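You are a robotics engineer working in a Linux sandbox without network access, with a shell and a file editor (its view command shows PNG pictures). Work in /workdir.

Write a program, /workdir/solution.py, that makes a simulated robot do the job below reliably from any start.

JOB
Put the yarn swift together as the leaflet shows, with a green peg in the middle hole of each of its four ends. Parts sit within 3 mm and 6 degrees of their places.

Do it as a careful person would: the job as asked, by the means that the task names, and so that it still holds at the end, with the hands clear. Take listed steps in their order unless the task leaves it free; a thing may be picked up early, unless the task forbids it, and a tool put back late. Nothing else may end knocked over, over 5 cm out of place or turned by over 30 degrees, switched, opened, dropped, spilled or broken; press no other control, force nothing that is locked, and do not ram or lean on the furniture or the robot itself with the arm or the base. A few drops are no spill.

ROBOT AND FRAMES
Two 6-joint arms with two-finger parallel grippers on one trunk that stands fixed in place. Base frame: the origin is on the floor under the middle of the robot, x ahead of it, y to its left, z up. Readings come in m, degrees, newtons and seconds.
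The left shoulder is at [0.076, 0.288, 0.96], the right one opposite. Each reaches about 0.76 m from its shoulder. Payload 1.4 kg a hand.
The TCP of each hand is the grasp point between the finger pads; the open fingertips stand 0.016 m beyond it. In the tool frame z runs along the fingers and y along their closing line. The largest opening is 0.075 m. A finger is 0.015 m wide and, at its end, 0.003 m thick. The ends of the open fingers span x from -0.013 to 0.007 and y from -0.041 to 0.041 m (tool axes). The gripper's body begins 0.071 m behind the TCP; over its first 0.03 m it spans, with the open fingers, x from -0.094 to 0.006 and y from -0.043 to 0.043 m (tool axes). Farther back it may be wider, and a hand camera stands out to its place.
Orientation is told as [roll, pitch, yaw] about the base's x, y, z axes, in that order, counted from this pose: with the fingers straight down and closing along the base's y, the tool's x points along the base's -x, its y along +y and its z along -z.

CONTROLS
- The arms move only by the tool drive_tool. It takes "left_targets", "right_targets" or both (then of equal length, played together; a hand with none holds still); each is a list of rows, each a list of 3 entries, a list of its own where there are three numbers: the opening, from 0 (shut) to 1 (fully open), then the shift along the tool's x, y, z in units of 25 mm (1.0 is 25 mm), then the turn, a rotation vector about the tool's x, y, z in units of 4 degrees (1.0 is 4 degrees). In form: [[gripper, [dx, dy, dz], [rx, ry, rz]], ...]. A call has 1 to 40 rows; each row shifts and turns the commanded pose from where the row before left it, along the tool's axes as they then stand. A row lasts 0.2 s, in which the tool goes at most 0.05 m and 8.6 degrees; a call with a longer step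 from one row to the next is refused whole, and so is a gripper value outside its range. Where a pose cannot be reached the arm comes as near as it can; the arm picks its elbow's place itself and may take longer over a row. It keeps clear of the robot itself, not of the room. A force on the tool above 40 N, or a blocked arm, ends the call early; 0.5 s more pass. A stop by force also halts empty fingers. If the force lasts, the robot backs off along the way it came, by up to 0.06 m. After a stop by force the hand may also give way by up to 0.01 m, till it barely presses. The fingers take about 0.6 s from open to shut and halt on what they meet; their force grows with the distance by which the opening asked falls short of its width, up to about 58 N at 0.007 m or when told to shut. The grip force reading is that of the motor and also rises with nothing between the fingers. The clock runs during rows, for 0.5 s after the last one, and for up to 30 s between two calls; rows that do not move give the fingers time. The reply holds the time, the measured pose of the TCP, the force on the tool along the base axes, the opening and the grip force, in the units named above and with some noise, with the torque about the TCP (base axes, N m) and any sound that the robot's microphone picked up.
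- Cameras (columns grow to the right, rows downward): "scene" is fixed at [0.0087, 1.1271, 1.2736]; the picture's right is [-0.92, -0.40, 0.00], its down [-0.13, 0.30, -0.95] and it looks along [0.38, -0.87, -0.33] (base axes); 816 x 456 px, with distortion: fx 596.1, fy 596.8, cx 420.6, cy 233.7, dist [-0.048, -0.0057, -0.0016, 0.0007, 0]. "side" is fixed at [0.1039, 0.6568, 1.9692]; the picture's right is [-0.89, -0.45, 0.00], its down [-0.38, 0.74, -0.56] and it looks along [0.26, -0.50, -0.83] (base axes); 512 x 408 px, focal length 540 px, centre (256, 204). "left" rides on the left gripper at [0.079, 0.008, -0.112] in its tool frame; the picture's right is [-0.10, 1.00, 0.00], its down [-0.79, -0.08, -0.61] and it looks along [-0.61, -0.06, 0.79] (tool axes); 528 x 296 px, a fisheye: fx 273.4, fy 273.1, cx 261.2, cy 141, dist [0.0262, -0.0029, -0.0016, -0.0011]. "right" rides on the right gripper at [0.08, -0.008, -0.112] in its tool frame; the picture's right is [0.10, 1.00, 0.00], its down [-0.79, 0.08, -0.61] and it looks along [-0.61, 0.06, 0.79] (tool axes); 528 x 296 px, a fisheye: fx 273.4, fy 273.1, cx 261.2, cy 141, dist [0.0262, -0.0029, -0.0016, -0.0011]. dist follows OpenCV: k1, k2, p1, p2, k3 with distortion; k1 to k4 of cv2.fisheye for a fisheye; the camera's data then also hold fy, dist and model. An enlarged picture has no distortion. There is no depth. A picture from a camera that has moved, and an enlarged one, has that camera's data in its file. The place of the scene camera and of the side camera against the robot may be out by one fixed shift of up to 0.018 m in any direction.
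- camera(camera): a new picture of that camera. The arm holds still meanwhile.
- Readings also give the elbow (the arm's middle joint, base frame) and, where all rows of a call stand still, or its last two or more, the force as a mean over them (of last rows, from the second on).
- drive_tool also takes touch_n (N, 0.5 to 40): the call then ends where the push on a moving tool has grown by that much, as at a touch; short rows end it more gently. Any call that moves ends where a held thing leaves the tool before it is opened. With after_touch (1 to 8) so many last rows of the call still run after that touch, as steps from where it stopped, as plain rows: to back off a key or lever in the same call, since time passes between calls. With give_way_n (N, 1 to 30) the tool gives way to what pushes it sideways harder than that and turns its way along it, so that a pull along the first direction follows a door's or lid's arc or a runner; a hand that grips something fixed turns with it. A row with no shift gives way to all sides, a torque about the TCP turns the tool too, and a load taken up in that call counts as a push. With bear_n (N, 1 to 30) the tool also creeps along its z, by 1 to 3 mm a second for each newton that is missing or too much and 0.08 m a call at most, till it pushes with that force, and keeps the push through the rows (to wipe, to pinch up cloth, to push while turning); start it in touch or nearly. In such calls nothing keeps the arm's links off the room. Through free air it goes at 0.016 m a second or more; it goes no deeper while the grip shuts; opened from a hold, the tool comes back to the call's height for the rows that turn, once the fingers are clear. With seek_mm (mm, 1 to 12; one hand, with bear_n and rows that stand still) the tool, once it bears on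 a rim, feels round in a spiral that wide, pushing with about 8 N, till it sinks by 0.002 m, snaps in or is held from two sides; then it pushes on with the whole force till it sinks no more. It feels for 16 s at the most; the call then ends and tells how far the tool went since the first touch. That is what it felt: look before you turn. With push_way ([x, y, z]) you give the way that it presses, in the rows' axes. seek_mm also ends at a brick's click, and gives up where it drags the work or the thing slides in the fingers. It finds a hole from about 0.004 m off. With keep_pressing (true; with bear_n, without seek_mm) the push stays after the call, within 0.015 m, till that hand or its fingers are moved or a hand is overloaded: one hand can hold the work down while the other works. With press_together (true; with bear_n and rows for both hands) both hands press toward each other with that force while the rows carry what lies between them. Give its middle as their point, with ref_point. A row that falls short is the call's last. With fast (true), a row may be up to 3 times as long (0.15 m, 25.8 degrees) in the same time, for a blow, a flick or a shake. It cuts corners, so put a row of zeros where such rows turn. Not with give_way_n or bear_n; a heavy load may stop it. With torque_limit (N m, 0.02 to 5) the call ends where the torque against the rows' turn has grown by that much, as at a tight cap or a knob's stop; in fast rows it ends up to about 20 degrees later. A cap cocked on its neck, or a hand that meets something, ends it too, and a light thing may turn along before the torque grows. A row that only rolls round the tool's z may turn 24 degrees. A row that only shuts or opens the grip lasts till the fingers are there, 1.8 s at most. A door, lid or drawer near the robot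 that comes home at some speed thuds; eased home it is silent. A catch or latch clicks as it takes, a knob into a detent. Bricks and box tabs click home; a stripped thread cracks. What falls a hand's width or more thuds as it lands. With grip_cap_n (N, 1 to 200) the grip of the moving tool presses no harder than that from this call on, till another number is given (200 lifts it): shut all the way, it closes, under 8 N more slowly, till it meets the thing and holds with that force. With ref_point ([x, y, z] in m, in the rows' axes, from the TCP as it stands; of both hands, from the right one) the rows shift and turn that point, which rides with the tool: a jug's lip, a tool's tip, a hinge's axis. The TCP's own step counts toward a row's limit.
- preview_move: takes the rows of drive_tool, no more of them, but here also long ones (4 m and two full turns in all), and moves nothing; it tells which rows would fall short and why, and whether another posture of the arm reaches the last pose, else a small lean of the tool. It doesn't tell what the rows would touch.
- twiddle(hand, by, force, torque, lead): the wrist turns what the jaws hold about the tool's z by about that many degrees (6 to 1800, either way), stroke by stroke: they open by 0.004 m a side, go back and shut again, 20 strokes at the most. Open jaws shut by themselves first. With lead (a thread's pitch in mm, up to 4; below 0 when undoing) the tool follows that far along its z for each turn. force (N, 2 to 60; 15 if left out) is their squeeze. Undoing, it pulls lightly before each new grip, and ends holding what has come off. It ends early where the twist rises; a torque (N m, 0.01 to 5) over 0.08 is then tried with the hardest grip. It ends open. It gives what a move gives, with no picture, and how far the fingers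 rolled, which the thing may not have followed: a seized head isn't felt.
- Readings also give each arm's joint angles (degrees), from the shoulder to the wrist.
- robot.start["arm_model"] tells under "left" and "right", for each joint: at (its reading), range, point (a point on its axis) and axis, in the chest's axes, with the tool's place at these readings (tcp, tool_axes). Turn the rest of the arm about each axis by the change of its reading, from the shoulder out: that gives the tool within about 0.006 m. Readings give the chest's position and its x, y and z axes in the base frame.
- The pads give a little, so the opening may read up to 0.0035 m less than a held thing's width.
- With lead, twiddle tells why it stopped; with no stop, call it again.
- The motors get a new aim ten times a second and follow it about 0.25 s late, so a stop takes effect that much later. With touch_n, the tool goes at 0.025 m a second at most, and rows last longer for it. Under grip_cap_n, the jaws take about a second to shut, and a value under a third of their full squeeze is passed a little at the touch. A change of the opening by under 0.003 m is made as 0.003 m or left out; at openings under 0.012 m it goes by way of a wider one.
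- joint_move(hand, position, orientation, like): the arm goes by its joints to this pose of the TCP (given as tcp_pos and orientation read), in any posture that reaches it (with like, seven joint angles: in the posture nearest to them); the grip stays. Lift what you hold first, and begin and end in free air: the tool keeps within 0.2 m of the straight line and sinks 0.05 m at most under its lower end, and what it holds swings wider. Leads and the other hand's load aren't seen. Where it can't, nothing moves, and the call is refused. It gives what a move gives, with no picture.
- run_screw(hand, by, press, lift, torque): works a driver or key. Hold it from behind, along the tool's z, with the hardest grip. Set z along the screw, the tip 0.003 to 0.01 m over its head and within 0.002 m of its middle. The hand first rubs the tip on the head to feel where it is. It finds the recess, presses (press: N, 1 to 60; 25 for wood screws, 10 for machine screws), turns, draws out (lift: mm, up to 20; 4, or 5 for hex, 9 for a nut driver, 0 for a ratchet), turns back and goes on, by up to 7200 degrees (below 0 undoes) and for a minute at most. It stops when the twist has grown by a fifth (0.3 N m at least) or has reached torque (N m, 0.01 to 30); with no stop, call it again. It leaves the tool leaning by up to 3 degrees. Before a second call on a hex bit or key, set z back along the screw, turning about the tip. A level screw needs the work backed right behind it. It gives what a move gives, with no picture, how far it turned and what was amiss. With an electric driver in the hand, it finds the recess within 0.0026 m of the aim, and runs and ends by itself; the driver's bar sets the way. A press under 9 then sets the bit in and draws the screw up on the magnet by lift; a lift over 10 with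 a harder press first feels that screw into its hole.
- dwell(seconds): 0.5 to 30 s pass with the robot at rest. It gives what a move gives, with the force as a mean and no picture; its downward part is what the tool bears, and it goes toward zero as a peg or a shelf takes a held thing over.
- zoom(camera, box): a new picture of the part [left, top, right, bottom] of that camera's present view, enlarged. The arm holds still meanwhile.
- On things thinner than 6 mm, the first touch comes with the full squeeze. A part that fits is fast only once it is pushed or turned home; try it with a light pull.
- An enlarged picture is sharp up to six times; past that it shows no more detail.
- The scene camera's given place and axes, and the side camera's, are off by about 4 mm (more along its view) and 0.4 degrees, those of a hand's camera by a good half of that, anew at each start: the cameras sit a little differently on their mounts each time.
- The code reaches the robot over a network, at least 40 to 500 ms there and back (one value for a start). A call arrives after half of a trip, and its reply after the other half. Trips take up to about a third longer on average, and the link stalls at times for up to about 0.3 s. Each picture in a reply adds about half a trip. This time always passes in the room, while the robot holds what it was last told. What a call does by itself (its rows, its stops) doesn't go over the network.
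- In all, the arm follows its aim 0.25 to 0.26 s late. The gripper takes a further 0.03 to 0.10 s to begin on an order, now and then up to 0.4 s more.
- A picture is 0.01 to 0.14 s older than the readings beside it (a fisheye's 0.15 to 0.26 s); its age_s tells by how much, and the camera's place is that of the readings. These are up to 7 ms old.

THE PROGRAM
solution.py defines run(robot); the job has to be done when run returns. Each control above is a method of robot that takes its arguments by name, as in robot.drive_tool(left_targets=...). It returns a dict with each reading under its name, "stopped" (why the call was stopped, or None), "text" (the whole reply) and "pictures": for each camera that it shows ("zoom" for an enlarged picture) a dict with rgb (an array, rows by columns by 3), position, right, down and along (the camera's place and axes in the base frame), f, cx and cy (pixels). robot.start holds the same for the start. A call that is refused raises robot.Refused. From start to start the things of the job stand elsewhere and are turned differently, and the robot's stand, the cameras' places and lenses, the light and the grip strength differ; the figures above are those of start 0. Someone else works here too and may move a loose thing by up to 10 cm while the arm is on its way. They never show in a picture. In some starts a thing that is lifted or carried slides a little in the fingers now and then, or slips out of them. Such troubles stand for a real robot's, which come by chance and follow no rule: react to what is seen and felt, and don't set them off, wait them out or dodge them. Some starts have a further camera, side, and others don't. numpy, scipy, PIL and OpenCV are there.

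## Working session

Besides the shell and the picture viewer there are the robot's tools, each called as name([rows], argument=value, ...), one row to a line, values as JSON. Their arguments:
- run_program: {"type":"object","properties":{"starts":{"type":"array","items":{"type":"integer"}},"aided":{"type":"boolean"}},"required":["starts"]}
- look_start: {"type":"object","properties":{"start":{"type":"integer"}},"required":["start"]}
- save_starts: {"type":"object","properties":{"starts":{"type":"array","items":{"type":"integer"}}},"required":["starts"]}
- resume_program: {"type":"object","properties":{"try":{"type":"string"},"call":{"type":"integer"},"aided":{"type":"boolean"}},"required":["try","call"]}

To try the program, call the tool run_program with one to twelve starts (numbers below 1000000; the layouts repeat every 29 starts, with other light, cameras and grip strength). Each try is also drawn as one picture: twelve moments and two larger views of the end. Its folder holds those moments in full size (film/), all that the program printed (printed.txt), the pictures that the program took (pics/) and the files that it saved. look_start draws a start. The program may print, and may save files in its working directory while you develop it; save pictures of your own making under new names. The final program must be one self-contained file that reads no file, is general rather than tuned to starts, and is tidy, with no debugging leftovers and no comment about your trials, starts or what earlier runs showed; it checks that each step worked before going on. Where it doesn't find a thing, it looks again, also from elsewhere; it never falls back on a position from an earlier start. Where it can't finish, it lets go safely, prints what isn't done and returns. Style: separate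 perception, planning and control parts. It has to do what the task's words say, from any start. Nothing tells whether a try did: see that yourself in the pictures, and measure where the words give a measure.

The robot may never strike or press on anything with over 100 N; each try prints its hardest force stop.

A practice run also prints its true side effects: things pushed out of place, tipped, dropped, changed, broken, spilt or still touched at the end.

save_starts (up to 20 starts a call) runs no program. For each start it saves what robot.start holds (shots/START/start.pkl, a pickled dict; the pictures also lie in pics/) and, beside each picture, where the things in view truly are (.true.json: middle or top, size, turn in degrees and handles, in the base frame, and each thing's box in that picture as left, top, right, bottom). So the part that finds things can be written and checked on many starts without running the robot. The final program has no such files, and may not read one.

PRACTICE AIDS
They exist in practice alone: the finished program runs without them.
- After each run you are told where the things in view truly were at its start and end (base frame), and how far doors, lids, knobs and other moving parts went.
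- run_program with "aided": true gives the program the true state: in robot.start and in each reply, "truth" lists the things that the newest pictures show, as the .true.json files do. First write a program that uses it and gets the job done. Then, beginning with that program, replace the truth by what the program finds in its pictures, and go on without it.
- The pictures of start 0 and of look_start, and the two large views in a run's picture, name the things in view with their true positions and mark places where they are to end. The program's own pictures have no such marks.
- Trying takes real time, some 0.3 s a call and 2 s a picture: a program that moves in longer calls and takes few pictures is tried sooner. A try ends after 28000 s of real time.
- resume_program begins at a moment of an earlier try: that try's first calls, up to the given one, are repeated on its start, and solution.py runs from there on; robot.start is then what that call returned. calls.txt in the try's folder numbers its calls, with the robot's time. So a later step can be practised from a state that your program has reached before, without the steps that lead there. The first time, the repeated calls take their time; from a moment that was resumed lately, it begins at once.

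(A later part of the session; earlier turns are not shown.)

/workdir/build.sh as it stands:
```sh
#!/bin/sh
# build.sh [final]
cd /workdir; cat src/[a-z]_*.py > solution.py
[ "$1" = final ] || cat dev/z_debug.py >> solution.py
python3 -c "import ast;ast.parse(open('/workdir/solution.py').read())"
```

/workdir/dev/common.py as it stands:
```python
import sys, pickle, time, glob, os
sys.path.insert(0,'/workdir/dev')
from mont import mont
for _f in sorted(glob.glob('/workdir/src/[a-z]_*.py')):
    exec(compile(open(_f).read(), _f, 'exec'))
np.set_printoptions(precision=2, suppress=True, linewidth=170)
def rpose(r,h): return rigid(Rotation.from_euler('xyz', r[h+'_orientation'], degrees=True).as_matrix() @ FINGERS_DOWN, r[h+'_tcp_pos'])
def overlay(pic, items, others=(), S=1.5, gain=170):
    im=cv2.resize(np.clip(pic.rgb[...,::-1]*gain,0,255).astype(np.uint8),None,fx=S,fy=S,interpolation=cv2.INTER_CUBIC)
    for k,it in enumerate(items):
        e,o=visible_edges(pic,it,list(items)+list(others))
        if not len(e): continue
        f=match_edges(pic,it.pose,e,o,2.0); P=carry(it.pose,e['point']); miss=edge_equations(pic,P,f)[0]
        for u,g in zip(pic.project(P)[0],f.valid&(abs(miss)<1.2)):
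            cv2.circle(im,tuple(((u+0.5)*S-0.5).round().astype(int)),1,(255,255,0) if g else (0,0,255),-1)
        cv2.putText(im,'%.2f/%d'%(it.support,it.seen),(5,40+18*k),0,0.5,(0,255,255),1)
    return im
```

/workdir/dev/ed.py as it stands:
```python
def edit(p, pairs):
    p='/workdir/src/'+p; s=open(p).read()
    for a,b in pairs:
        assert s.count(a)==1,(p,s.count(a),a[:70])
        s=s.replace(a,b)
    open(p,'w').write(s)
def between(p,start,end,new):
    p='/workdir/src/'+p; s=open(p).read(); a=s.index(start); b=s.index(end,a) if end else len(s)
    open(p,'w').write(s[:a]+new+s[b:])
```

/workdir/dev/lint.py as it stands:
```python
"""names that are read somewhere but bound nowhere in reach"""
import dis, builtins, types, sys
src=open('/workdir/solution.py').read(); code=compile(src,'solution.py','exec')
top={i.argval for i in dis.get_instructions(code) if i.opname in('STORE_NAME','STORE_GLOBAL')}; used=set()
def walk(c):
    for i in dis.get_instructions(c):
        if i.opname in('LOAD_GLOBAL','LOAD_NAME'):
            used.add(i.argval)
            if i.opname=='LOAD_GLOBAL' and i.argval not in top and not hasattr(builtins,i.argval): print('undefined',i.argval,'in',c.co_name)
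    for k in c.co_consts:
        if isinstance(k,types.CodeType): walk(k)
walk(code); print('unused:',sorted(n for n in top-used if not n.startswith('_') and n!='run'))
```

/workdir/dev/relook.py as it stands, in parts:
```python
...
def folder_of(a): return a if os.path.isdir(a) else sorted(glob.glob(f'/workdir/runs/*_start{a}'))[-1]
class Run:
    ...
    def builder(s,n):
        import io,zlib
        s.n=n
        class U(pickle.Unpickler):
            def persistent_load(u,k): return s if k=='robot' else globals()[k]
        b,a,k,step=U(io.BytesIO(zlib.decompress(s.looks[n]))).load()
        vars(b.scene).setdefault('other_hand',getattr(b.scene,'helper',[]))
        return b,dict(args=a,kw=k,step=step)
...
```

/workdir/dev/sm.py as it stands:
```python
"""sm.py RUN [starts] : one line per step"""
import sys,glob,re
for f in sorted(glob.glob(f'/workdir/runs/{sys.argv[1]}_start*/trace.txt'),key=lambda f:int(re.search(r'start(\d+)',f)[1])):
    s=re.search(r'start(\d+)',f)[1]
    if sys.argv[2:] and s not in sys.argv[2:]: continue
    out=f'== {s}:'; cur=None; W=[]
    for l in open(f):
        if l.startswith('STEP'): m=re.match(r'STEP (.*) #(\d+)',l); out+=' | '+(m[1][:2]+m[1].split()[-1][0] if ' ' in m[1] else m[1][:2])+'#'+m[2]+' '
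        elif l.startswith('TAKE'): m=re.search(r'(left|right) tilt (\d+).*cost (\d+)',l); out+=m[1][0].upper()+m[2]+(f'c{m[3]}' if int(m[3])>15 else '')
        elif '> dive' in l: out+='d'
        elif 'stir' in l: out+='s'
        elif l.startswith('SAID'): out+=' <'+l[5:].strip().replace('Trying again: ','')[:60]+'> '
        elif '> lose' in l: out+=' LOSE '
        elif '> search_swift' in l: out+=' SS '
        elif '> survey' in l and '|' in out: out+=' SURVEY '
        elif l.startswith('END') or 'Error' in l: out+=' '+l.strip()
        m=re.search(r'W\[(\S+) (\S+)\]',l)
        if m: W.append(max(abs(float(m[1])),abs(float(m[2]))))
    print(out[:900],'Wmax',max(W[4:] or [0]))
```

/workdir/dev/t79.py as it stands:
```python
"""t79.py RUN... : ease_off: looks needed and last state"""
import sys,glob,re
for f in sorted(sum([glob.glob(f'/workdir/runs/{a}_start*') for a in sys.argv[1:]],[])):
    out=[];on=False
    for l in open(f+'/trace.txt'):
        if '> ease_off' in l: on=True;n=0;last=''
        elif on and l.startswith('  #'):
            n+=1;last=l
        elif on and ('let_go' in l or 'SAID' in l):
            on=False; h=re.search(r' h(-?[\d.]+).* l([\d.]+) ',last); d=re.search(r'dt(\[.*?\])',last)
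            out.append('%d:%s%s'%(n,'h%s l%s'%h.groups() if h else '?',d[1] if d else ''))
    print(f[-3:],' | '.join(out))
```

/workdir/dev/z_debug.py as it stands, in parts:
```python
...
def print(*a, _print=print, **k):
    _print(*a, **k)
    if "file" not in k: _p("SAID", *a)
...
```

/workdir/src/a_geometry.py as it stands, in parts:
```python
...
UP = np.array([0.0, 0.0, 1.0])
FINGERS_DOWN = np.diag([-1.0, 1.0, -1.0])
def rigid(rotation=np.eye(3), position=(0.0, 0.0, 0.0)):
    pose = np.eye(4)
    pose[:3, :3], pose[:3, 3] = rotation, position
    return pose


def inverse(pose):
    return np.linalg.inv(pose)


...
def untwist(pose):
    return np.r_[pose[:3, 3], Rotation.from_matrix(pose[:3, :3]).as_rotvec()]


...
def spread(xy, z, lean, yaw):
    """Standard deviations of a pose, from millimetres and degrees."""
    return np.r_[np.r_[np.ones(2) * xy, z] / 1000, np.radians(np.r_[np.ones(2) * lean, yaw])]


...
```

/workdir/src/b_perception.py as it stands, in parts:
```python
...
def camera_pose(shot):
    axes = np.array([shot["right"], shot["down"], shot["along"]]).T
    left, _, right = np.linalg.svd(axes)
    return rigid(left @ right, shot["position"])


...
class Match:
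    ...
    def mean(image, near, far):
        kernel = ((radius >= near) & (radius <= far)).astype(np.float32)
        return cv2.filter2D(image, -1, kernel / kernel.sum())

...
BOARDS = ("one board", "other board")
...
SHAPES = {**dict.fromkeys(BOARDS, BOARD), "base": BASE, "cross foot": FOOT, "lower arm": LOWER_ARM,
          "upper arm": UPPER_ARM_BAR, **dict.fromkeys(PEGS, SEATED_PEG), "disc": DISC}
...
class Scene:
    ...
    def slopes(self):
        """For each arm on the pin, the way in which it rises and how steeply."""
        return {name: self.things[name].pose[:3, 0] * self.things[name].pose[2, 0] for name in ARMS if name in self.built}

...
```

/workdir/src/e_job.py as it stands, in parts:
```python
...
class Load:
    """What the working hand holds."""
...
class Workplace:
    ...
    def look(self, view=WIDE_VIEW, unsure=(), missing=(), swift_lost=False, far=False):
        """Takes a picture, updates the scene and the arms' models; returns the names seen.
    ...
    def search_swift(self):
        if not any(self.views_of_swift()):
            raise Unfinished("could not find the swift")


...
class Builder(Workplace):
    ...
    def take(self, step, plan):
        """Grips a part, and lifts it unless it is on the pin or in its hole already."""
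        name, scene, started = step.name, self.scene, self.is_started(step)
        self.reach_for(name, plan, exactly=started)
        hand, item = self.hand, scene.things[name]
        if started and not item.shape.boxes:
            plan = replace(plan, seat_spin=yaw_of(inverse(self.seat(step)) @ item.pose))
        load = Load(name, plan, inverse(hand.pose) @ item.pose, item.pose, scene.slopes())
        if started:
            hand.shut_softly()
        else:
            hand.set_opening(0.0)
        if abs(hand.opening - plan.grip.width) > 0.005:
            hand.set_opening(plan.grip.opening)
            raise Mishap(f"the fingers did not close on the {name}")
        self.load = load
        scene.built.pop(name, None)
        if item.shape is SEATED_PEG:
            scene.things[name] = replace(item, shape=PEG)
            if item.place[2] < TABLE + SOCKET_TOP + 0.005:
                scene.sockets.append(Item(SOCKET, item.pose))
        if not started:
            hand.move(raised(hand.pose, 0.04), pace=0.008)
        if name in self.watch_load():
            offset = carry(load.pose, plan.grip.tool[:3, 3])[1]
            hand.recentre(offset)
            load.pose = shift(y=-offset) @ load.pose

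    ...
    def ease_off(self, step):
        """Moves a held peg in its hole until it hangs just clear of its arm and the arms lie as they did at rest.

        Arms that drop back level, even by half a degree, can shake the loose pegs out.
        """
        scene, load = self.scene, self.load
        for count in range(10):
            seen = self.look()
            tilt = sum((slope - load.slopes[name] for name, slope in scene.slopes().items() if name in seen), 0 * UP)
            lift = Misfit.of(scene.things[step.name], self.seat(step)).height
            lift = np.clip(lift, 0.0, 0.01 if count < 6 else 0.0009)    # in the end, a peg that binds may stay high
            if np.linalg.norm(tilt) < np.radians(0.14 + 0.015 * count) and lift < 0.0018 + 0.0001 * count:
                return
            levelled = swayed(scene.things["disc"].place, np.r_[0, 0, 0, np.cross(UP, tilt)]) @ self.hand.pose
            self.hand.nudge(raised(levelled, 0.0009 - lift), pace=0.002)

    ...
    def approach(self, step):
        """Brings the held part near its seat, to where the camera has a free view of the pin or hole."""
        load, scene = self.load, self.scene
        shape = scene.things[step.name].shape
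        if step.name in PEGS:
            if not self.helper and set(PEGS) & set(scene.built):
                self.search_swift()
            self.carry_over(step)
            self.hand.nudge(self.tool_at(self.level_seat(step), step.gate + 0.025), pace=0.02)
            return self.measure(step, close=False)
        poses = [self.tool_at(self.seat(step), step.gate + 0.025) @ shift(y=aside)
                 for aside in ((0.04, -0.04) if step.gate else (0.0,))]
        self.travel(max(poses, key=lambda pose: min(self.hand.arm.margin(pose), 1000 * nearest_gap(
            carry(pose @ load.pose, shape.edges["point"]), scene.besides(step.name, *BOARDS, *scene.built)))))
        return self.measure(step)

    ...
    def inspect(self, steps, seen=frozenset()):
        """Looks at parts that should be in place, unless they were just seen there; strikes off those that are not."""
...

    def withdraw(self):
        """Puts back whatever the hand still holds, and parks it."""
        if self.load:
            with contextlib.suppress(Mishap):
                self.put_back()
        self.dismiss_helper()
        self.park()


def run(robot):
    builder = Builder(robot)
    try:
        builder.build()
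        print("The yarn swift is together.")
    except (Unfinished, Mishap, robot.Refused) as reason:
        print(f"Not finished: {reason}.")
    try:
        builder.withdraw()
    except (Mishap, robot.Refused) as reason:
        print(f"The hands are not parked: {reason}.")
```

```bash
cd /workdir; for r in 034:11 035:16 035:33 040:14 040:34 040:42 041:41 045:58 045:66 046:74 049:89 049:95 050:104; do python3 dev/sm.py ${r%:*} ${r#*:} | cut -c1-700; done; ls runs | grep -c start; ls runs | sed 's/_.*//' | sort | uniq -c | tail -25 | tr '\n' ' '
```

```text
== 11: | ba#21 R25 | crf#42 L25 <the left hand was stopped (stopped in row 5 (left hand): the>  LOSE L25d | di#85  LOSE R47c43R15c21d | loa#148 L25dsd | upa#197 L25ds | sep#236 R28 TypeError: can't multiply sequence by non-int of type 'numpy.bool' END real 635s cpu 51s calls 245 Wmax 6.0
== 16: | ba#12 R15 | crf#39 L15d | di#89 R22c21d | loa#130 L15 <the left hand was stopped (stopped in row 9 (left hand): the>  LOSE L15d | upa#179 L15d | fip#211 R20 | thp#250 R10 | sep#290 R20 | fop#330 R10 <The yarn swift is together.>  END real 894s cpu 72s calls 378 Wmax 6.0
== 33: | ba#21 R25 | crf#42 L35d | di#77 R47c24R22c21d | loa#133 L25d | upa#176 L35 <the left hand was stopped (stopped in row 7 (left hand): the>  LOSE L35d | fop#219 R35 | sep#261 R42 | thp#300 R20 | fip#336 R20 <The yarn swift is together.>  END real 777s cpu 63s calls 378 Wmax 4.0
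== 14: | ba#18 L15 | crf#37 L25d | di#64 R42 <the right hand was stopped (stopped in row 5 (right hand): t>  LOSE L15c19d | loa#113 L15dss | upa#146 L15d | fop#176 L35 | sep#285 R42 | thp#326 R20d | fip#365 R35 <the hand did not come to rest over the first peg's place.>  <the hand did not come to rest over the first peg's place.>  <the hand did not come to rest over the first peg's place.>  <the hand did not come to rest over the first peg's place.>  <the hand did not come to rest over the first peg's place.>  <the hand did not get to the fourth peg.>  <the hand did not come to rest over the first peg's place.>  <the hand did not get to the fourth peg.>  <the hand did not get to the fourth p
== 34: | ba#21 R15 | crf#40 L15d | di#75  LOSE  LOSE  LOSE R47c40R15c20d | loa#180 L25dd | upa#232 L15 <the left hand was stopped (stopped in row 1 (left hand): the>  LOSE L15d | fip#277 R20 | sep#322 R28 | fop#371 R20 <the hand did not come to rest over the fourth peg's place.>  <the hand did not come to rest over the fourth peg's place.>  <the hand did not get to the second peg.>  <the hand did not get to the second peg.>  <the hand did not get to the second peg.>  <the hand did not get to the second peg.>  <the hand did not get to the second peg.>  <the hand did not get to the second peg.>  <the hand did not get to the second peg.>  <the hand did not get to the second peg.>  <the hand did
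== 42: | ba#12  | crf#12 L15dd | di#55 R28c22d | loa#84 L15dds | upa#139 L25 <the left hand was stopped (stopped in row 7 (left hand): the>  LOSE L25d | thp#180 R35 | sep#218 R20 | fop#252 R35ddddsd | fip#348 R20 <the hand did not get to the third peg.> ddddd <The yarn swift is together.>  END real 1200s cpu 89s calls 484 Wmax 5.0
== 41: | ba#12  | crf#12 L15d | di#41 R28c22 <the right hand was stopped (stopped in row 7 (right hand): t>  LOSE R28c22d | loa#93 L15d | upa#119 L15d | sep#143 R42 | thp#188 R35 | fip#235 R28dd | fop#288 R20d <The yarn swift is together.>  END real 974s cpu 63s calls 333 Wmax 3.0
== 58: | ba#15 R15 | crf#34 L25d | di#60 R28c58d | loa#93 L25d | upa#119 L25 <the left hand was stopped (stopped in row 6 (left hand): the>  LOSE L25dsddss | sep#187 R20 | fop#223 R35 | fip#267 R35d | thp#325 R20d <The yarn swift is together.>  END real 1185s cpu 82s calls 369 Wmax 5.0
== 66: | ba#12  | crf#12 L15 <the left hand was stopped (stopped in row 13 (left hand): th>  LOSE L15d | di#58 R15c21d | loa#91 L15d | upa#117 L15d | sep#143 R20 | thp#180 R28 | fip#226 R20d | fop#262 R20d <The yarn swift is together.>  END real 856s cpu 83s calls 310 Wmax 3.0
== 74: | ba#12 R15 | crf#32 L15d | di#63 R22c21d | loa#96 L15ds | upa#129 L15d | fip#157 R28 | sep#207 R35 | thp#254 R28 | fop#309 R10 <the right hand was stopped (stopped in row 11 (right hand): >  LOSE  SURVEY  <Not finished: could not find the fourth peg.>  END real 1049s cpu 106s calls 454 Wmax 6.0
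== 89: | ba#12 L15 | crf#35 L15d | di#72 R22c28d | loa#104 L15ds | upa#137 L15 <the left hand was stopped (stopped in row 12 (left hand): th>  LOSE L15d | thp#182 L28 | sep#221 R42c33L35 | fip#302 R20L20 | fop#356 R28L20 <The yarn swift is together.>  END real 1113s cpu 96s calls 416 Wmax 6.0
== 95: | crf#12 L15d | di#42 R15c20d | loa#73 L15ds | upa#110 L15 <the left hand was stopped (stopped in row 7 (left hand): the>  LOSE L15d | sep#149 R20 | thp#185 R28L42 | fop#236 R20L20 | fip#286 R20L20 <The yarn swift is together.>  END real 1101s cpu 91s calls 346 Wmax 9.0
== 104: | ba#15 L35 <the left hand was stopped (stopped in row 13 (left hand): th>  LOSE L15 | crf#50 L15d | di#77  LOSE R28c56d | loa#110 L15d | upa#136 L15d | thp#162 R20 | sep#200 R42c25L42 | fop#254 R20L20 | fip#332 R20L20 <The yarn swift is together.>  END real 1176s cpu 91s calls 394 Wmax 5.0
181
      1 030       1 031      10 032       1 033       8 034      12 035       6 036       1 037       1 038       1 039      12 040      12 041       1 042       1 043       1 044      12 045      12 046       1 047       1 048      12 049      12 050       1 051       1 052       1 053      12 054 
```

```bash
cd /workdir; sed -n '/STEP fourth peg/,$p' runs/046_start74/trace.txt | cut -c1-200 | head -50; ls runs/046_start74; tail -5 runs/046_start74/printed.txt
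```

```text
STEP fourth peg #309 seat [0.366 -0.089 0.787] yaw 90 errors [0.2 -0.2 0.1 0.5 -0.6 1.1][5 5 1] [-0.0 -0.1 0.4 1.3 -0.5 -1.0][10 2 2]
TAKE fourth peg #309 t=460.1 right tilt 10 x0 spins 0 300 cost 1 at [0.307 -0.304 0.764]
     jaw 40 -> 39.6
  #312 r p496 W[1 1] grasp[2.8 0.8 101.6][0.9 -0.5 0.1]
     nudge err[-0.4 -0.3 -0.9] lag[0.2 -0.3 0.4] F[1 -0 1] w39.6
  #314 r p497 W[1 2] grasp[-1.3 -1.6 62.2][-0.0 0.2 -0.1]
     nudge err[-0.1 -0.1 -0.8] lag[0.5 -0.2 1.2] F[-1 0 1] w39.6
  #316 r p498 W[1 2] grasp[0.4 -0.4 -1.0][-0.2 0.4 0.1]
     jaw 0 -> 14.6
  #319 r p499 W[2 1] h14.8 m[-52.9 -218.8] l1.4 t0.0 above13.2
   > steady first peg left tilt 10 spin 15
   !! 320 heard: thud
   !! 320 stopped in row 11 (right hand): the held thing left the tool; the commanded pose is now the measured one
SAID Trying again: the right hand was stopped (stopped in row 11 (right hand): the held thing left the tool; the commanded pose is now the measured one).
   > recover
   > lose fourth peg [240.8 -339.5 966.5]
   !! 321 heard: thud
     jaw 40 -> 40.0
   > search fourth peg
  #324 r 
      
  #326 r 
      
  #328 r 
      
   > survey
  #330 r ba99 ft96 lo99 up95 W[3 3]
      
  #333 l ba85 p197 ft99 lo99 up98 W[3 4]
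      
  #336 r ba92 p199 p299 p399 ft78 lo97 up98 W[3 4]
      
  #339 l ba99 p199 p299 p399 ft94 lo96 up97 W[3 3]
      
  #342 r up99 W[3 1]
      
  #345 l p399 ft98 up99 W[1 4]
      
  #348 r 
      
  #351 l 
      
  #354 r p199 p399 ft97 lo99 up99 W[2 4]
      
  #357 l ba87 p399 ft99 lo99 up99 W[3 3]
      
  #360 r ba97 ft84 lo99 up99 W[2 3]
      
  #363 l ba99 p199 p299 ft96 lo99 up99 W[2 3]
      
calls.txt
film
film.png
pics
printed.txt
rec.pkl
solution.py
trace.txt
Trying again: the right hand was stopped (stopped in row 11 (right hand): the held thing left the tool; the commanded pose is now the measured one).
Not finished: could not find the fourth peg.
```

```bash
cd /workdir; cp -r src bak/src_15; cat > /tmp/e1.py <<'EOF'
import sys; sys.path.insert(0,'dev')
from ed import *
edit('src/e_job.py',[
("""            seen = self.look()
            tilt = sum((slope - load.slopes[name] for name, slope in scene.slopes().items() if name in seen), 0 * UP)
""","""            seen = [name for name in self.look() if scene.things[name].doubt[4, 4] < np.radians(0.4)**2]
            tilt = sum((slope - load.slopes[name] for name, slope in scene.slopes().items() if name in seen), 0 * UP)
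"""),
])
EOF
python3 /tmp/e1.py; ./build.sh; python3 dev/lint.py; python3 dev/t79.py 054 | head -60
```

```text
unused: []
101 9:h0.4 l2.0[-0.12 -0.16] | 2:h1.7 l0.8[0.09 0.00] | 2:h0.8 l0.3[-0.10 0.07] | 1:h-0.1 l0.2[-0.11 0.01] | 1:h0.2 l0.3[-0.03 -0.03]
105 8:h3.0 l1.2[-0.01 -0.15] | 1:h0.4 l0.3[-0.02 -0.01] | 4:h0.5 l0.8[0.05 0.15] | 1:h-2.6 l5.8[0.00 0.04]
116 10:h0.3 l1.9[0.68 0.17] | 1:h0.2 l0.3[-0.02 -0.01] | 1:h-0.0 l0.7[0.06 0.05] | 1:h-1.0 l1.1[0.11 0.06]
117 10:h2.7 l2.0[0.28 -0.11] | 1:h0.1 l0.3[0.04 0.00] | 1:h0.6 l0.4[0.04 0.07] | 1:h-1.0 l2.9[0.02 0.05]
118 8:h0.5 l1.7[-0.00 0.04] | 2:h-0.4 l1.6[-0.03 0.11] | 1:h-0.1 l1.0[-0.02 -0.05] | 1:h0.4 l0.4[-0.02 0.02]
119 10:h2.8 l2.3[0.35 -0.13] | 1:h-0.0 l0.3[-0.02 -0.02] | 1:h1.3 l0.1[-0.02 -0.04] | 1:h1.0 l0.2[-0.05 0.01]
120 10:h1.3 l3.7[0.63 -0.07] | 4:h0.4 l1.0[0.10 0.02] | 1:h-0.1 l1.8[0.03 0.10] | 1:h0.1 l0.6[-0.01 -0.04]
121 2:h0.6 l0.5[-0.04 -0.13] | 2:h0.7 l0.9[0.04 0.01] | 1:h0.4 l0.9[-0.05 0.05] | 2:h1.3 l0.3[0.04 0.01]
122 2:h0.8 l0.4[0.12 -0.10] | 1:h-0.8 l1.4[-0.02 0.06] | 1:h0.2 l0.3[-0.09 0.04] | 2:h0.5 l0.3[-0.08 0.12]
123 9:h2.6 l2.1[0.01 9.00] | 1:h0.6 l0.5[0.03 -0.05] | 2:h1.1 l0.5[0.09 0.02] | 2:h1.6 l0.4[0.04 0.02]
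t87 1:h1.2 l0.4[0.06 0.02] | 3:h-0.1 l0.1[0.02 -0.14] | 1:h-0.3 l1.3[-0.11 -0.02] | 1:h1.6 l0.5[-0.06 -0.05]
t92 4:h0.2 l0.2[-0.07 -0.01] | 1:h0.1 l0.6[-0.00 -0.07] | 1:h-2.1 l5.0[-0.01 0.09] | 1:h0.6 l2.0[0.12 0.04]Traceback (most recent call last):
  File "/tmp/e1.py", line 3, in <module>
    edit('src/e_job.py',[
    ~~~~^^^^^^^^^^^^^^^^^
    ("""            seen = self.look()
    ^^^^^^^^^^^^^^^^^^^^^^^^^^^^^^^^^^
    ...<3 lines>...
    """),
    ^^^^^
    ])
    ^^
  File "/workdir/dev/ed.py", line 2, in edit
    p='/workdir/src/'+p; s=open(p).read()
                           ~~~~^^^
FileNotFoundError: [Errno 2] No such file or directory: '/workdir/src/src/e_job.py'
```

```bash
cd /workdir; sed -i "s#edit('src/e_job.py'#edit('e_job.py'#" /tmp/e1.py; python3 /tmp/e1.py; ./build.sh; python3 dev/lint.py; grep -n -B14 -A3 '#391 ' runs/054_start105/trace.txt | cut -c1-220; echo; grep -n -B12 -A3 '#341 ' runs/054_start92/trace.txt | cut -c1-220
```

```text
unused: []
375-  #376 r p196 W[1 -1] grasp[2.4 -0.5 62.4][0.4 0.4 0.2]
376-     nudge err[-1.5 -0.2 0.9] lag[-1.7 0.9 0.5] F[0 -0 1] w39.6
377-  #378 r p199 W[1 -1] grasp[-1.2 -0.7 1.0][0.1 0.3 -0.0]
378-     jaw 0 -> 14.8
379-  #381 r p199 W[1 -1] h11.7 m[136.5 -263.5] l0.7 t0.0 above12.6 dt[9.00 9.00]
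380-   > steady left tilt 20 spin 300
381-TAKE fourth peg #381 t=615.0 left tilt 20 x0 spins 300 300 cost 0 at [0.500 0.104 0.788]
382-     jaw 40 -> 39.5
383-  #384 l p399 p499 ba78 ft99 lo99 up99 W[3 -1]
384-     nudge err[-0.0 -1.0 -0.7] lag[1.1 0.2 -0.1] F[-0 -0 0] w39.5
385-  #386 l p399 p499 ft99 lo99 up99 W[3 -2]
386-     nudge err[0.9 1.5 1.4] lag[1.6 1.3 0.1] F[2 -0 -0] w39.5
387-  #388 l p399 p499 ba57 ft99 lo99 up97 W[3 -0] spin1.3
388-     jaw soft -> 14.6
389:  #391 l p399 p480 ft99 lo98 up97 W[3 -1] h-1.9 m[4.0 -0.3] l5.2 t0.0 above-1.4 hand[4.4 0.0 0.2][-0.2 -5.3 0.2] dt[0.05 0.02]
390-     nudge err[0.4 2.6 0.2] lag[-0.0 2.3 0.7] F[0 -0 -0] w14.8
391-  #394 r p198 p299 p399 ba97 lo98 up91 W[2 -1] h40.0 m[3.0 0.4] l0.7 t0.0 above40.2 dt[-0.08 -0.10]
392-   > plug_in

326-  #328 r p199 p294 W[0 -2] grasp[-0.9 0.6 -0.7][-0.2 0.3 -0.0]
327-     jaw 0 -> 14.5
328-  #331 r p297 W[1 -1] h12.4 m[138.1 -321.6] l1.2 t0.0 above11.6 dt[9.00 9.00]
329-   > steady left tilt 42 spin 285
330-TAKE third peg #331 t=528.3 left tilt 42 x0 spins 285 285 cost 4 at [0.537 -0.033 0.788]
331-     jaw 40 -> 39.5
332-  #334 l p399 ft73 lo99 up99 W[3 0]
333-     nudge err[-0.2 -1.4 -0.1] lag[0.0 -2.4 0.5] F[-1 0 -0] w39.5
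334-  #336 l ba87 p399 ft70 lo99 up99 W[3 -0]
335-     nudge err[0.5 -1.7 2.6] lag[0.4 -2.5 1.8] F[-2 2 1] w39.5
336-  #338 l ba95 p399 ft94 lo99 up98 W[2 -0]
337-     jaw soft -> 14.5
338:  #341 l ba96 p380 ft92 lo96 up96 W[3 -0] h-2.1 m[6.2 -0.1] l5.3 t0.0 above-2.2 hand[5.1 -0.1 -0.3][-0.1 -5.3 0.0] dt[-0.07 0.08]
339-     nudge err[1.6 0.8 2.1] lag[-0.7 0.7 1.0] F[-1 -1 0] w14.5
340-  #344 r p299 ft99 lo95 up97 W[3 -0] h43.6 m[0.6 -1.5] l0.3 t0.0 above44.2 dt[-0.41 0.28]
341-   > plug_in
```

```bash
cd /workdir/dev; cat relook.py; cat t77.py; python3 t77.py 105 391 | head -40
```

```text
"""relook.py RUN call[:fit] ... : repeats these looks with the present source from the recorded state; overlays them"""
from common import *
def folder_of(a): return a if os.path.isdir(a) else sorted(glob.glob(f'/workdir/runs/*_start{a}'))[-1]
class Run:
    def __init__(s,folder):
        s.folder=folder; D=pickle.load(open(folder+'/rec.pkl','rb')); s.start,s.calls,s.looks=D['start'],D['calls'],D['looks']
        files=sorted(glob.glob(folder+'/pics/*_zoom.png'),key=lambda f:int(os.path.basename(f).split('_')[0]))
        s.files=dict(zip([n+1 for n,c in enumerate(s.calls) if c[0]=='zoom'][::-1],files[::-1]))
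    def zoom(s,**k):
        r=dict(s.calls[s.n-1][2]); r['pictures']={'zoom':dict(r['pictures']['zoom'],rgb=cv2.imread(s.files[s.n])[...,::-1])}; return r
    def builder(s,n):
        import io,zlib
        s.n=n
        class U(pickle.Unpickler):
            def persistent_load(u,k): return s if k=='robot' else globals()[k]
        b,a,k,step=U(io.BytesIO(zlib.decompress(s.looks[n]))).load()
        vars(b.scene).setdefault('other_hand',getattr(b.scene,'helper',[]))
        return b,dict(args=a,kw=k,step=step)
    def look(s,n,**over):
        """(builder, seen, fits, picture)"""
        b,L=s.builder(n); G=fit.__globals__; inner=G['fit']; fits=[]; pics=[]
        def spy(picture,items,others=()):
            r=inner(picture,items,others); fits.append((picture,items,others,r)); return r
        G['fit']=spy; take=b.hand.picture; b.hand.picture=lambda *a:(pics.append(take(*a)),pics[0])[1]
        try: seen=b.look(*L['args'],**{**L['kw'],**over})
        finally: G['fit']=inner
        return b,seen,fits,pics[0].moved(b.hand.pose@inverse(pics[0].tool))
    def truth(s,n): return s.calls[n-1][2].get('truth') or []
if __name__=='__main__':
    ims=[]; R=None
    for a in sys.argv[1:]:
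        if a.startswith('s') or a.startswith('runs'): R=Run(folder_of(a[1:] if a[0]=='s' else a)); continue
        n=int(a.split(':')[0]); b,seen,fits,q=R.look(n)
        print(n,sorted(seen),len(fits),' | '.join(' '.join('%.2f/%d'%(i.support,i.seen) for i in f[3][1]) for f in fits[-6:]))
        if ':' in a:
            p,items,others,(q,res)=fits[int(a.split(':')[1])]; im=overlay(q,res,others,S=1)
        else: im=overlay(q,[b.scene.things[k] for k in seen],[v for k,v in b.scene.things.items() if k not in seen and v.shape is not BOARD],S=1)
        cv2.putText(im,a,(5,18),0,0.6,(0,255,0),2); ims.append(im)
    mont(ims,'/workdir/dev/m1.png',min(3,len(ims)))
from relook import *
R=Run(folder_of(sys.argv[1]))
for n in map(int,sys.argv[2:]):
    b,seen,fits,q=R.look(n); print(n,sorted(seen))
    nm={id(v):k for k,v in globals().items() if isinstance(v,Shape)}
    for p,items,others,(v,res) in fits:
        print('  cam z%.1f %s -> %s'%(1000*p.tool[2,3],np.sqrt(np.diag(p.doubt))/spread(1,1,1,1),sway_between(p.tool,v.tool)/spread(1,1,1,1)),' | '.join('%s %.2f/%d %s'%(nm[id(i.shape)][:5],i.support,i.seen,np.round(sway_between(a.pose,i.pose)/spread(1,1,1,1),1)) for a,i in zip(items,res)))
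391 ['cross foot', 'fourth peg', 'lower arm', 'third peg', 'upper arm']
  cam z838.1 [3.14 3.07 0.7  0.24 0.17 0.38] -> [ 0.  0.  0. -0. -0. -0.] PEG 0.27/104 [-0.1  0.3  0.1  0.4  0.   0. ]
  cam z838.1 [3.14 3.07 0.7  0.24 0.17 0.38] -> [ 0.  0.  0. -0. -0. -0.] PEG 0.27/106 [ 0.5 -0.1 -0.6 -0.  -0.7  0. ]
  cam z838.1 [3.14 3.07 0.7  0.24 0.17 0.38] -> [ 0.  0.  0. -0. -0. -0.] PEG 0.27/106 [-0.7 -2.3 -0.6 -0.1 -0.7  0. ]
  cam z838.1 [3.14 3.07 0.7  0.24 0.17 0.38] -> [ 0.  0.  0. -0. -0. -0.] PEG 0.27/104 [ 1.2  2.5  0.2  0.6 -0.   0. ]
  cam z838.1 [3.14 3.07 0.7  0.24 0.17 0.38] -> [ 0.  0.  0. -0. -0. -0.] PEG 0.26/162 [-1.7  2.2 -0.1  1.9  2.  -0. ]
  cam z838.1 [3.14 3.07 0.7  0.24 0.17 0.38] -> [ 0.  0.  0. -0. -0. -0.] PEG 0.08/153 [ 0.8  0.7  2.2  0.1 -0.2  0. ]
  cam z838.1 [3.14 3.07 0.7  0.24 0.17 0.38] -> [ 0.  0.  0. -0. -0. -0.] PEG 0.30/74 [ 0.1  0.2  0.8  0.3 -0.   0. ]
  cam z838.1 [3.14 3.07 0.7  0.24 0.17 0.38] -> [ 0.  0.  0. -0. -0. -0.] PEG 0.30/73 [ 0.1  0.1  0.4  0.1 -0.1  0. ]
  cam z838.1 [3.14 3.07 0.7  0.24 0.17 0.38] -> [ 0.  0.  0. -0. -0. -0.] PEG 0.26/103 [ 1.5 -0.6  1.9 -0.4 -1.4 -0. ]
  cam z838.1 [3.14 3.07 0.7  0.24 0.17 0.38] -> [ 0.  0.  0. -0. -0. -0.] PEG 0.27/74 [ 0.6 -0.1 -0.3 -0.2 -0.6 -0. ]
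  cam z838.1 [3.14 3.07 0.7  0.24 0.17 0.38] -> [ 0.  0.  0. -0. -0. -0.] PEG 0.27/74 [ 0.7 -0.2 -0.4 -0.2 -0.7 -0. ]
  cam z838.1 [3.14 3.07 0.7  0.24 0.17 0.38] -> [ 0.  0.  0. -0. -0. -0.] PEG 0.80/99 [ 0.8 -0.6  1.2 -0.5 -0.9  0. ]
  cam z838.1 [3.14 3.07 0.7  0.24 0.17 0.38] -> [ 0.18  0.45  0.05  0.01 -0.    0.  ] SEATE 1.00/217 [-0.3 -0.2 -0.   0.  -0.2 -0. ] | PEG 0.80/99 [0.2 0.5 0.1 0.  0.  0. ] | BASE 0.44/78 [-0.1 -0.3 -0.  -0.   0.  -0.6] | FOOT 1.00/64 [-0.2 -0.2 -0.  -0.   0.   0.9] | LOWER 0.98/208 [ 0.3  0.1  0.1  0.1 -0.3 -0.3] | UPPER 0.97/230 [ 0.3 -0.1 -0.   0.2 -0.1  0.1] | DISC 0.00/6 [-0.1  0.2 -0.   0.  -0.   0. ]
  cam z838.1 [3.14 3.07 0.7  0.24 0.17 0.38] -> [ 0.17  0.41 -0.02 -0.01  0.01 -0.  ] SEATE 1.00/217 [-0.4 -0.2 -0.  -0.  -0.2  0. ] | PEG 0.80/99 [ 0.2  0.4 -0.  -0.   0.  -0. ] | FOOT 1.00/64 [-0.3 -0.2 -0.  -0.   0.   0.9] | LOWER 0.98/208 [ 0.3  0.1  0.1  0.1 -0.3 -0.3] | UPPER 0.97/228 [ 0.2 -0.1 -0.   0.2 -0.1  0.1]
```

```bash
cd /workdir/dev; python3 relook.py s105 388 391:0 391 s92 338 341:0 341
```

```text
388 ['base', 'cross foot', 'fourth peg', 'lower arm', 'third peg', 'upper arm'] 2 0.99/217 1.00/216 0.57/77 1.00/63 0.99/186 0.97/229 0.00/6 | 0.99/217 1.00/216 0.57/77 1.00/63 1.00/186 0.97/229
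391 ['cross foot', 'fourth peg', 'lower arm', 'third peg', 'upper arm'] 14 0.26/103 | 0.27/74 | 0.27/74 | 0.80/99 | 1.00/217 0.80/99 0.44/78 1.00/64 0.98/208 0.97/230 0.00/6 | 1.00/217 0.80/99 1.00/64 0.98/208 0.97/228
391 ['cross foot', 'fourth peg', 'lower arm', 'third peg', 'upper arm'] 14 0.26/103 | 0.27/74 | 0.27/74 | 0.80/99 | 1.00/217 0.80/99 0.44/78 1.00/64 0.98/208 0.97/230 0.00/6 | 1.00/217 0.80/99 1.00/64 0.98/208 0.97/228
338 ['base', 'cross foot', 'lower arm', 'third peg', 'upper arm'] 2 0.95/104 1.00/214 0.94/29 1.00/225 0.98/247 0.00/6 | 0.95/104 1.00/214 0.94/29 1.00/225 0.98/247
341 ['base', 'cross foot', 'lower arm', 'third peg', 'upper arm'] 5 0.28/109 | 0.80/105 | 0.44/113 | 0.96/104 0.80/105 0.92/29 0.95/232 0.96/247 0.00/6 | 0.96/104 0.80/105 0.92/29 0.96/231 0.96/247
341 ['base', 'cross foot', 'lower arm', 'third peg', 'upper arm'] 5 0.28/109 | 0.80/105 | 0.44/113 | 0.96/104 0.80/105 0.92/29 0.95/232 0.96/247 0.00/6 | 0.96/104 0.80/105 0.92/29 0.96/231 0.96/247
```

View /workdir/dev/m1.png

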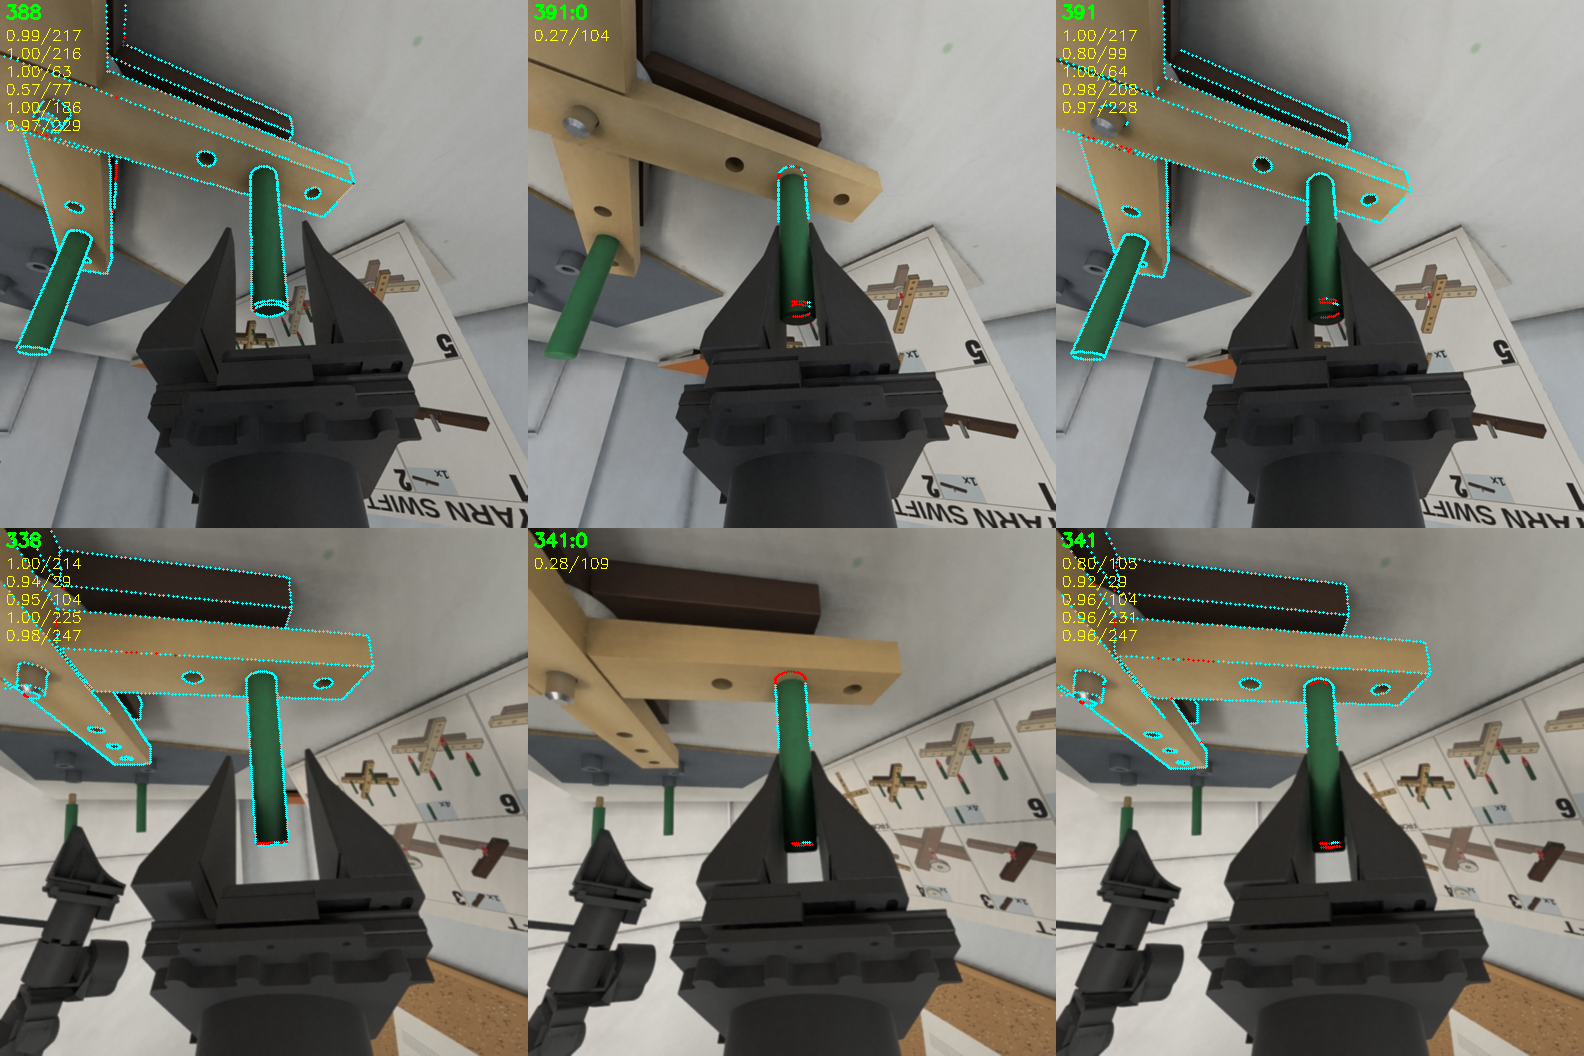

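```bash
cd /workdir/dev; cat > t80.py <<'EOF'
from relook import *
def rd(r,side):
    if 'zoom' in (r.get('pictures') or {}): return None
    return rigid(Rotation.from_euler("xyz", r[side+'_orientation'], degrees=True).as_matrix() @ FINGERS_DOWN, r[side+'_tcp_pos'])
R=Run(folder_of(sys.argv[1])); side=sys.argv[2]
b,_=R.builder(int(sys.argv[3])); h=b.hands[side]
prev=None
for n in range(int(sys.argv[3])-1,int(sys.argv[4])+1):
    name,kw,r=R.calls[n-1]
    p=camera_pose(r['pictures']['zoom'])@inverse(h.told_mount) if name=='zoom' else rd(r,side)
    if prev is not None: print(n,name,r.get('time_s'),np.round(untwist(inverse(prev)@p)/spread(1,1,1,1),2),r.get(side+'_force'), r.get('pictures',{}).get('zoom',{}).get('age_s'))
    prev=p
EOF
python3 t80.py 105 left 386 391; python3 t80.py 92 left 336 341
```

```text
386 zoom None [ 0.23 -0.37 -0.6   0.05 -0.03  0.05] None 0.219
387 drive_tool 629.1 [21.77  1.79 56.36 -0.01  0.13  0.04] [2.1, -0.5, -0.5] None
388 zoom None [ 0.38 -0.44 -0.37 -0.06  0.   -0.01] None 0.238
389 drive_tool 632.8 [ 1.87 -0.02  3.05  0.39  0.2  -0.17] [-0.1, 0.2, 0.1] None
390 drive_tool 634.0 [-0.04 -0.31  0.12  0.   -0.    0.  ] [0.1, 0.4, -0.4] None
391 zoom None [ 0.5  -0.02 -0.17 -0.01 -0.01  0.04] None 0.236
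336 zoom None [ 1.86  0.55 -0.24 -0.04  0.05 -0.  ] None 0.235
337 drive_tool 541.9 [39.33 -2.49 43.27 -0.09 -0.35  0.06] [-1.5, 1.7, 0.6] None
338 zoom None [ 1.86  0.4  -0.15 -0.06  0.03  0.03] None 0.239
339 drive_tool 545.2 [ 0.4  -1.08  2.1  -0.11  0.27 -0.08] [-0.3, -0.3, 0.1] None
340 drive_tool 546.8 [ 0.11  0.08  0.18 -0.07 -0.1  -0.08] [1.4, 0.5, 0.5] None
341 zoom None [ 2.06  0.66 -0.11 -0.02  0.07  0.03] None 0.225
```

```bash
cd /workdir/dev; cat > t81.py <<'EOF'
from relook import *
def rd(r,side):
    return rigid(Rotation.from_euler("xyz", r[side+'_orientation'], degrees=True).as_matrix() @ FINGERS_DOWN, r[side+'_tcp_pos'])
out={}
for f in sorted(glob.glob('/workdir/runs/%s_start*'%sys.argv[1])):
    R=Run(f)
    for n,(name,kw,r) in enumerate(R.calls):
        if name!='drive_tool' or n<3: continue
        side='left' if 'left_targets' in kw else 'right'
        rows=kw[side+'_targets']
        if R.calls[n-1][0]=='zoom' and R.calls[n-2][0]=='drive_tool' and side+'_targets' in R.calls[n-2][1] and R.calls[n-2][1][side+'_targets'][-1][0]>0 and rows[0][0]==0:
            d=untwist(inverse(rd(R.calls[n-2][2],side))@rd(r,side))/spread(1,1,1,1)
            out.setdefault(('soft' if 'grip_cap_n' in kw else 'hard', round(r[side+'_gripper_width']*100)),[]).append(d)
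np.set_printoptions(precision=2,suppress=True)
for k,v in out.items():
    v=np.array(v); print(k,len(v),'mean',v.mean(0),'sd',v.std(0),'max',abs(v).max(0))
EOF
python3 t81.py 054
```

```text
('hard', 3) 48 mean [ 0.24  0.01  0.42 -0.06 -0.   -0.  ] sd [0.47 0.32 0.53 0.11 0.18 0.12] max [1.55 0.89 1.62 0.3  0.41 0.38]
('hard', 5) 17 mean [-0.22  0.22  0.66  0.05 -0.1   0.  ] sd [0.89 0.59 0.83 0.14 0.22 0.13] max [1.6  1.29 2.03 0.33 0.5  0.27]
('hard', 1) 46 mean [0.54 0.   0.46 0.   0.03 0.01] sd [0.73 0.38 0.56 0.15 0.26 0.12] max [1.7  1.1  1.65 0.46 0.7  0.37]
('soft', 2) 36 mean [ 0.76 -0.03  0.85  0.03  0.06 -0.01] sd [1.06 0.44 1.09 0.18 0.18 0.18] max [2.77 0.99 2.67 0.35 0.4  0.43]
('soft', 1) 1 mean [-0.69  0.37 -0.68 -0.13 -0.21 -0.26] sd [0. 0. 0. 0. 0. 0.] max [0.69 0.37 0.68 0.13 0.21 0.26]
('hard', 2) 2 mean [ 1.28  0.07  0.71  0.01 -0.    0.08] sd [0.2  0.36 0.33 0.06 0.2  0.01] max [1.48 0.43 1.03 0.07 0.2  0.1 ]
('hard', 0) 2 mean [-0.07 -0.12  1.12 -0.04 -0.15  0.07] sd [0.39 0.08 0.87 0.   0.15 0.01] max [0.45 0.19 1.99 0.04 0.3  0.08]
```

```bash
cd /workdir; cat > /tmp/e2.py <<'EOF'
import sys; sys.path.insert(0,'dev')
from ed import *
edit('e_job.py',[
("""        load = Load(name, plan, inverse(hand.pose) @ item.pose, item.pose, scene.slopes())
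        if started:
""","""        if started:
"""),
("""        self.load = load
        scene.built.pop(name, None)
""","""        load = self.load = Load(name, plan, inverse(hand.pose) @ item.pose, item.pose, scene.slopes())
        scene.built.pop(name, None)
"""),
("""                    self.search_swift()
                    swift_lost = False
""","""                    self.search_swift()
                    self.inspect([handle for handle in step.handles if handle.name in scene.built])
                    swift_lost = False
"""),
("""        print(f"Not finished: {reason}.")
""","""        print(f"Not finished: {reason}. Not in place: {', '.join(builder.undone()) or 'no part that it knows of'}.")
"""),
("""    def withdraw(self):
""","""    def undone(self):
        return [name for name in SHAPES if name not in (*BOARDS, *self.scene.built)]

    def withdraw(self):
"""),
])
EOF
python3 /tmp/e2.py; ./build.sh; python3 dev/lint.py
```

```text
unused: []
```

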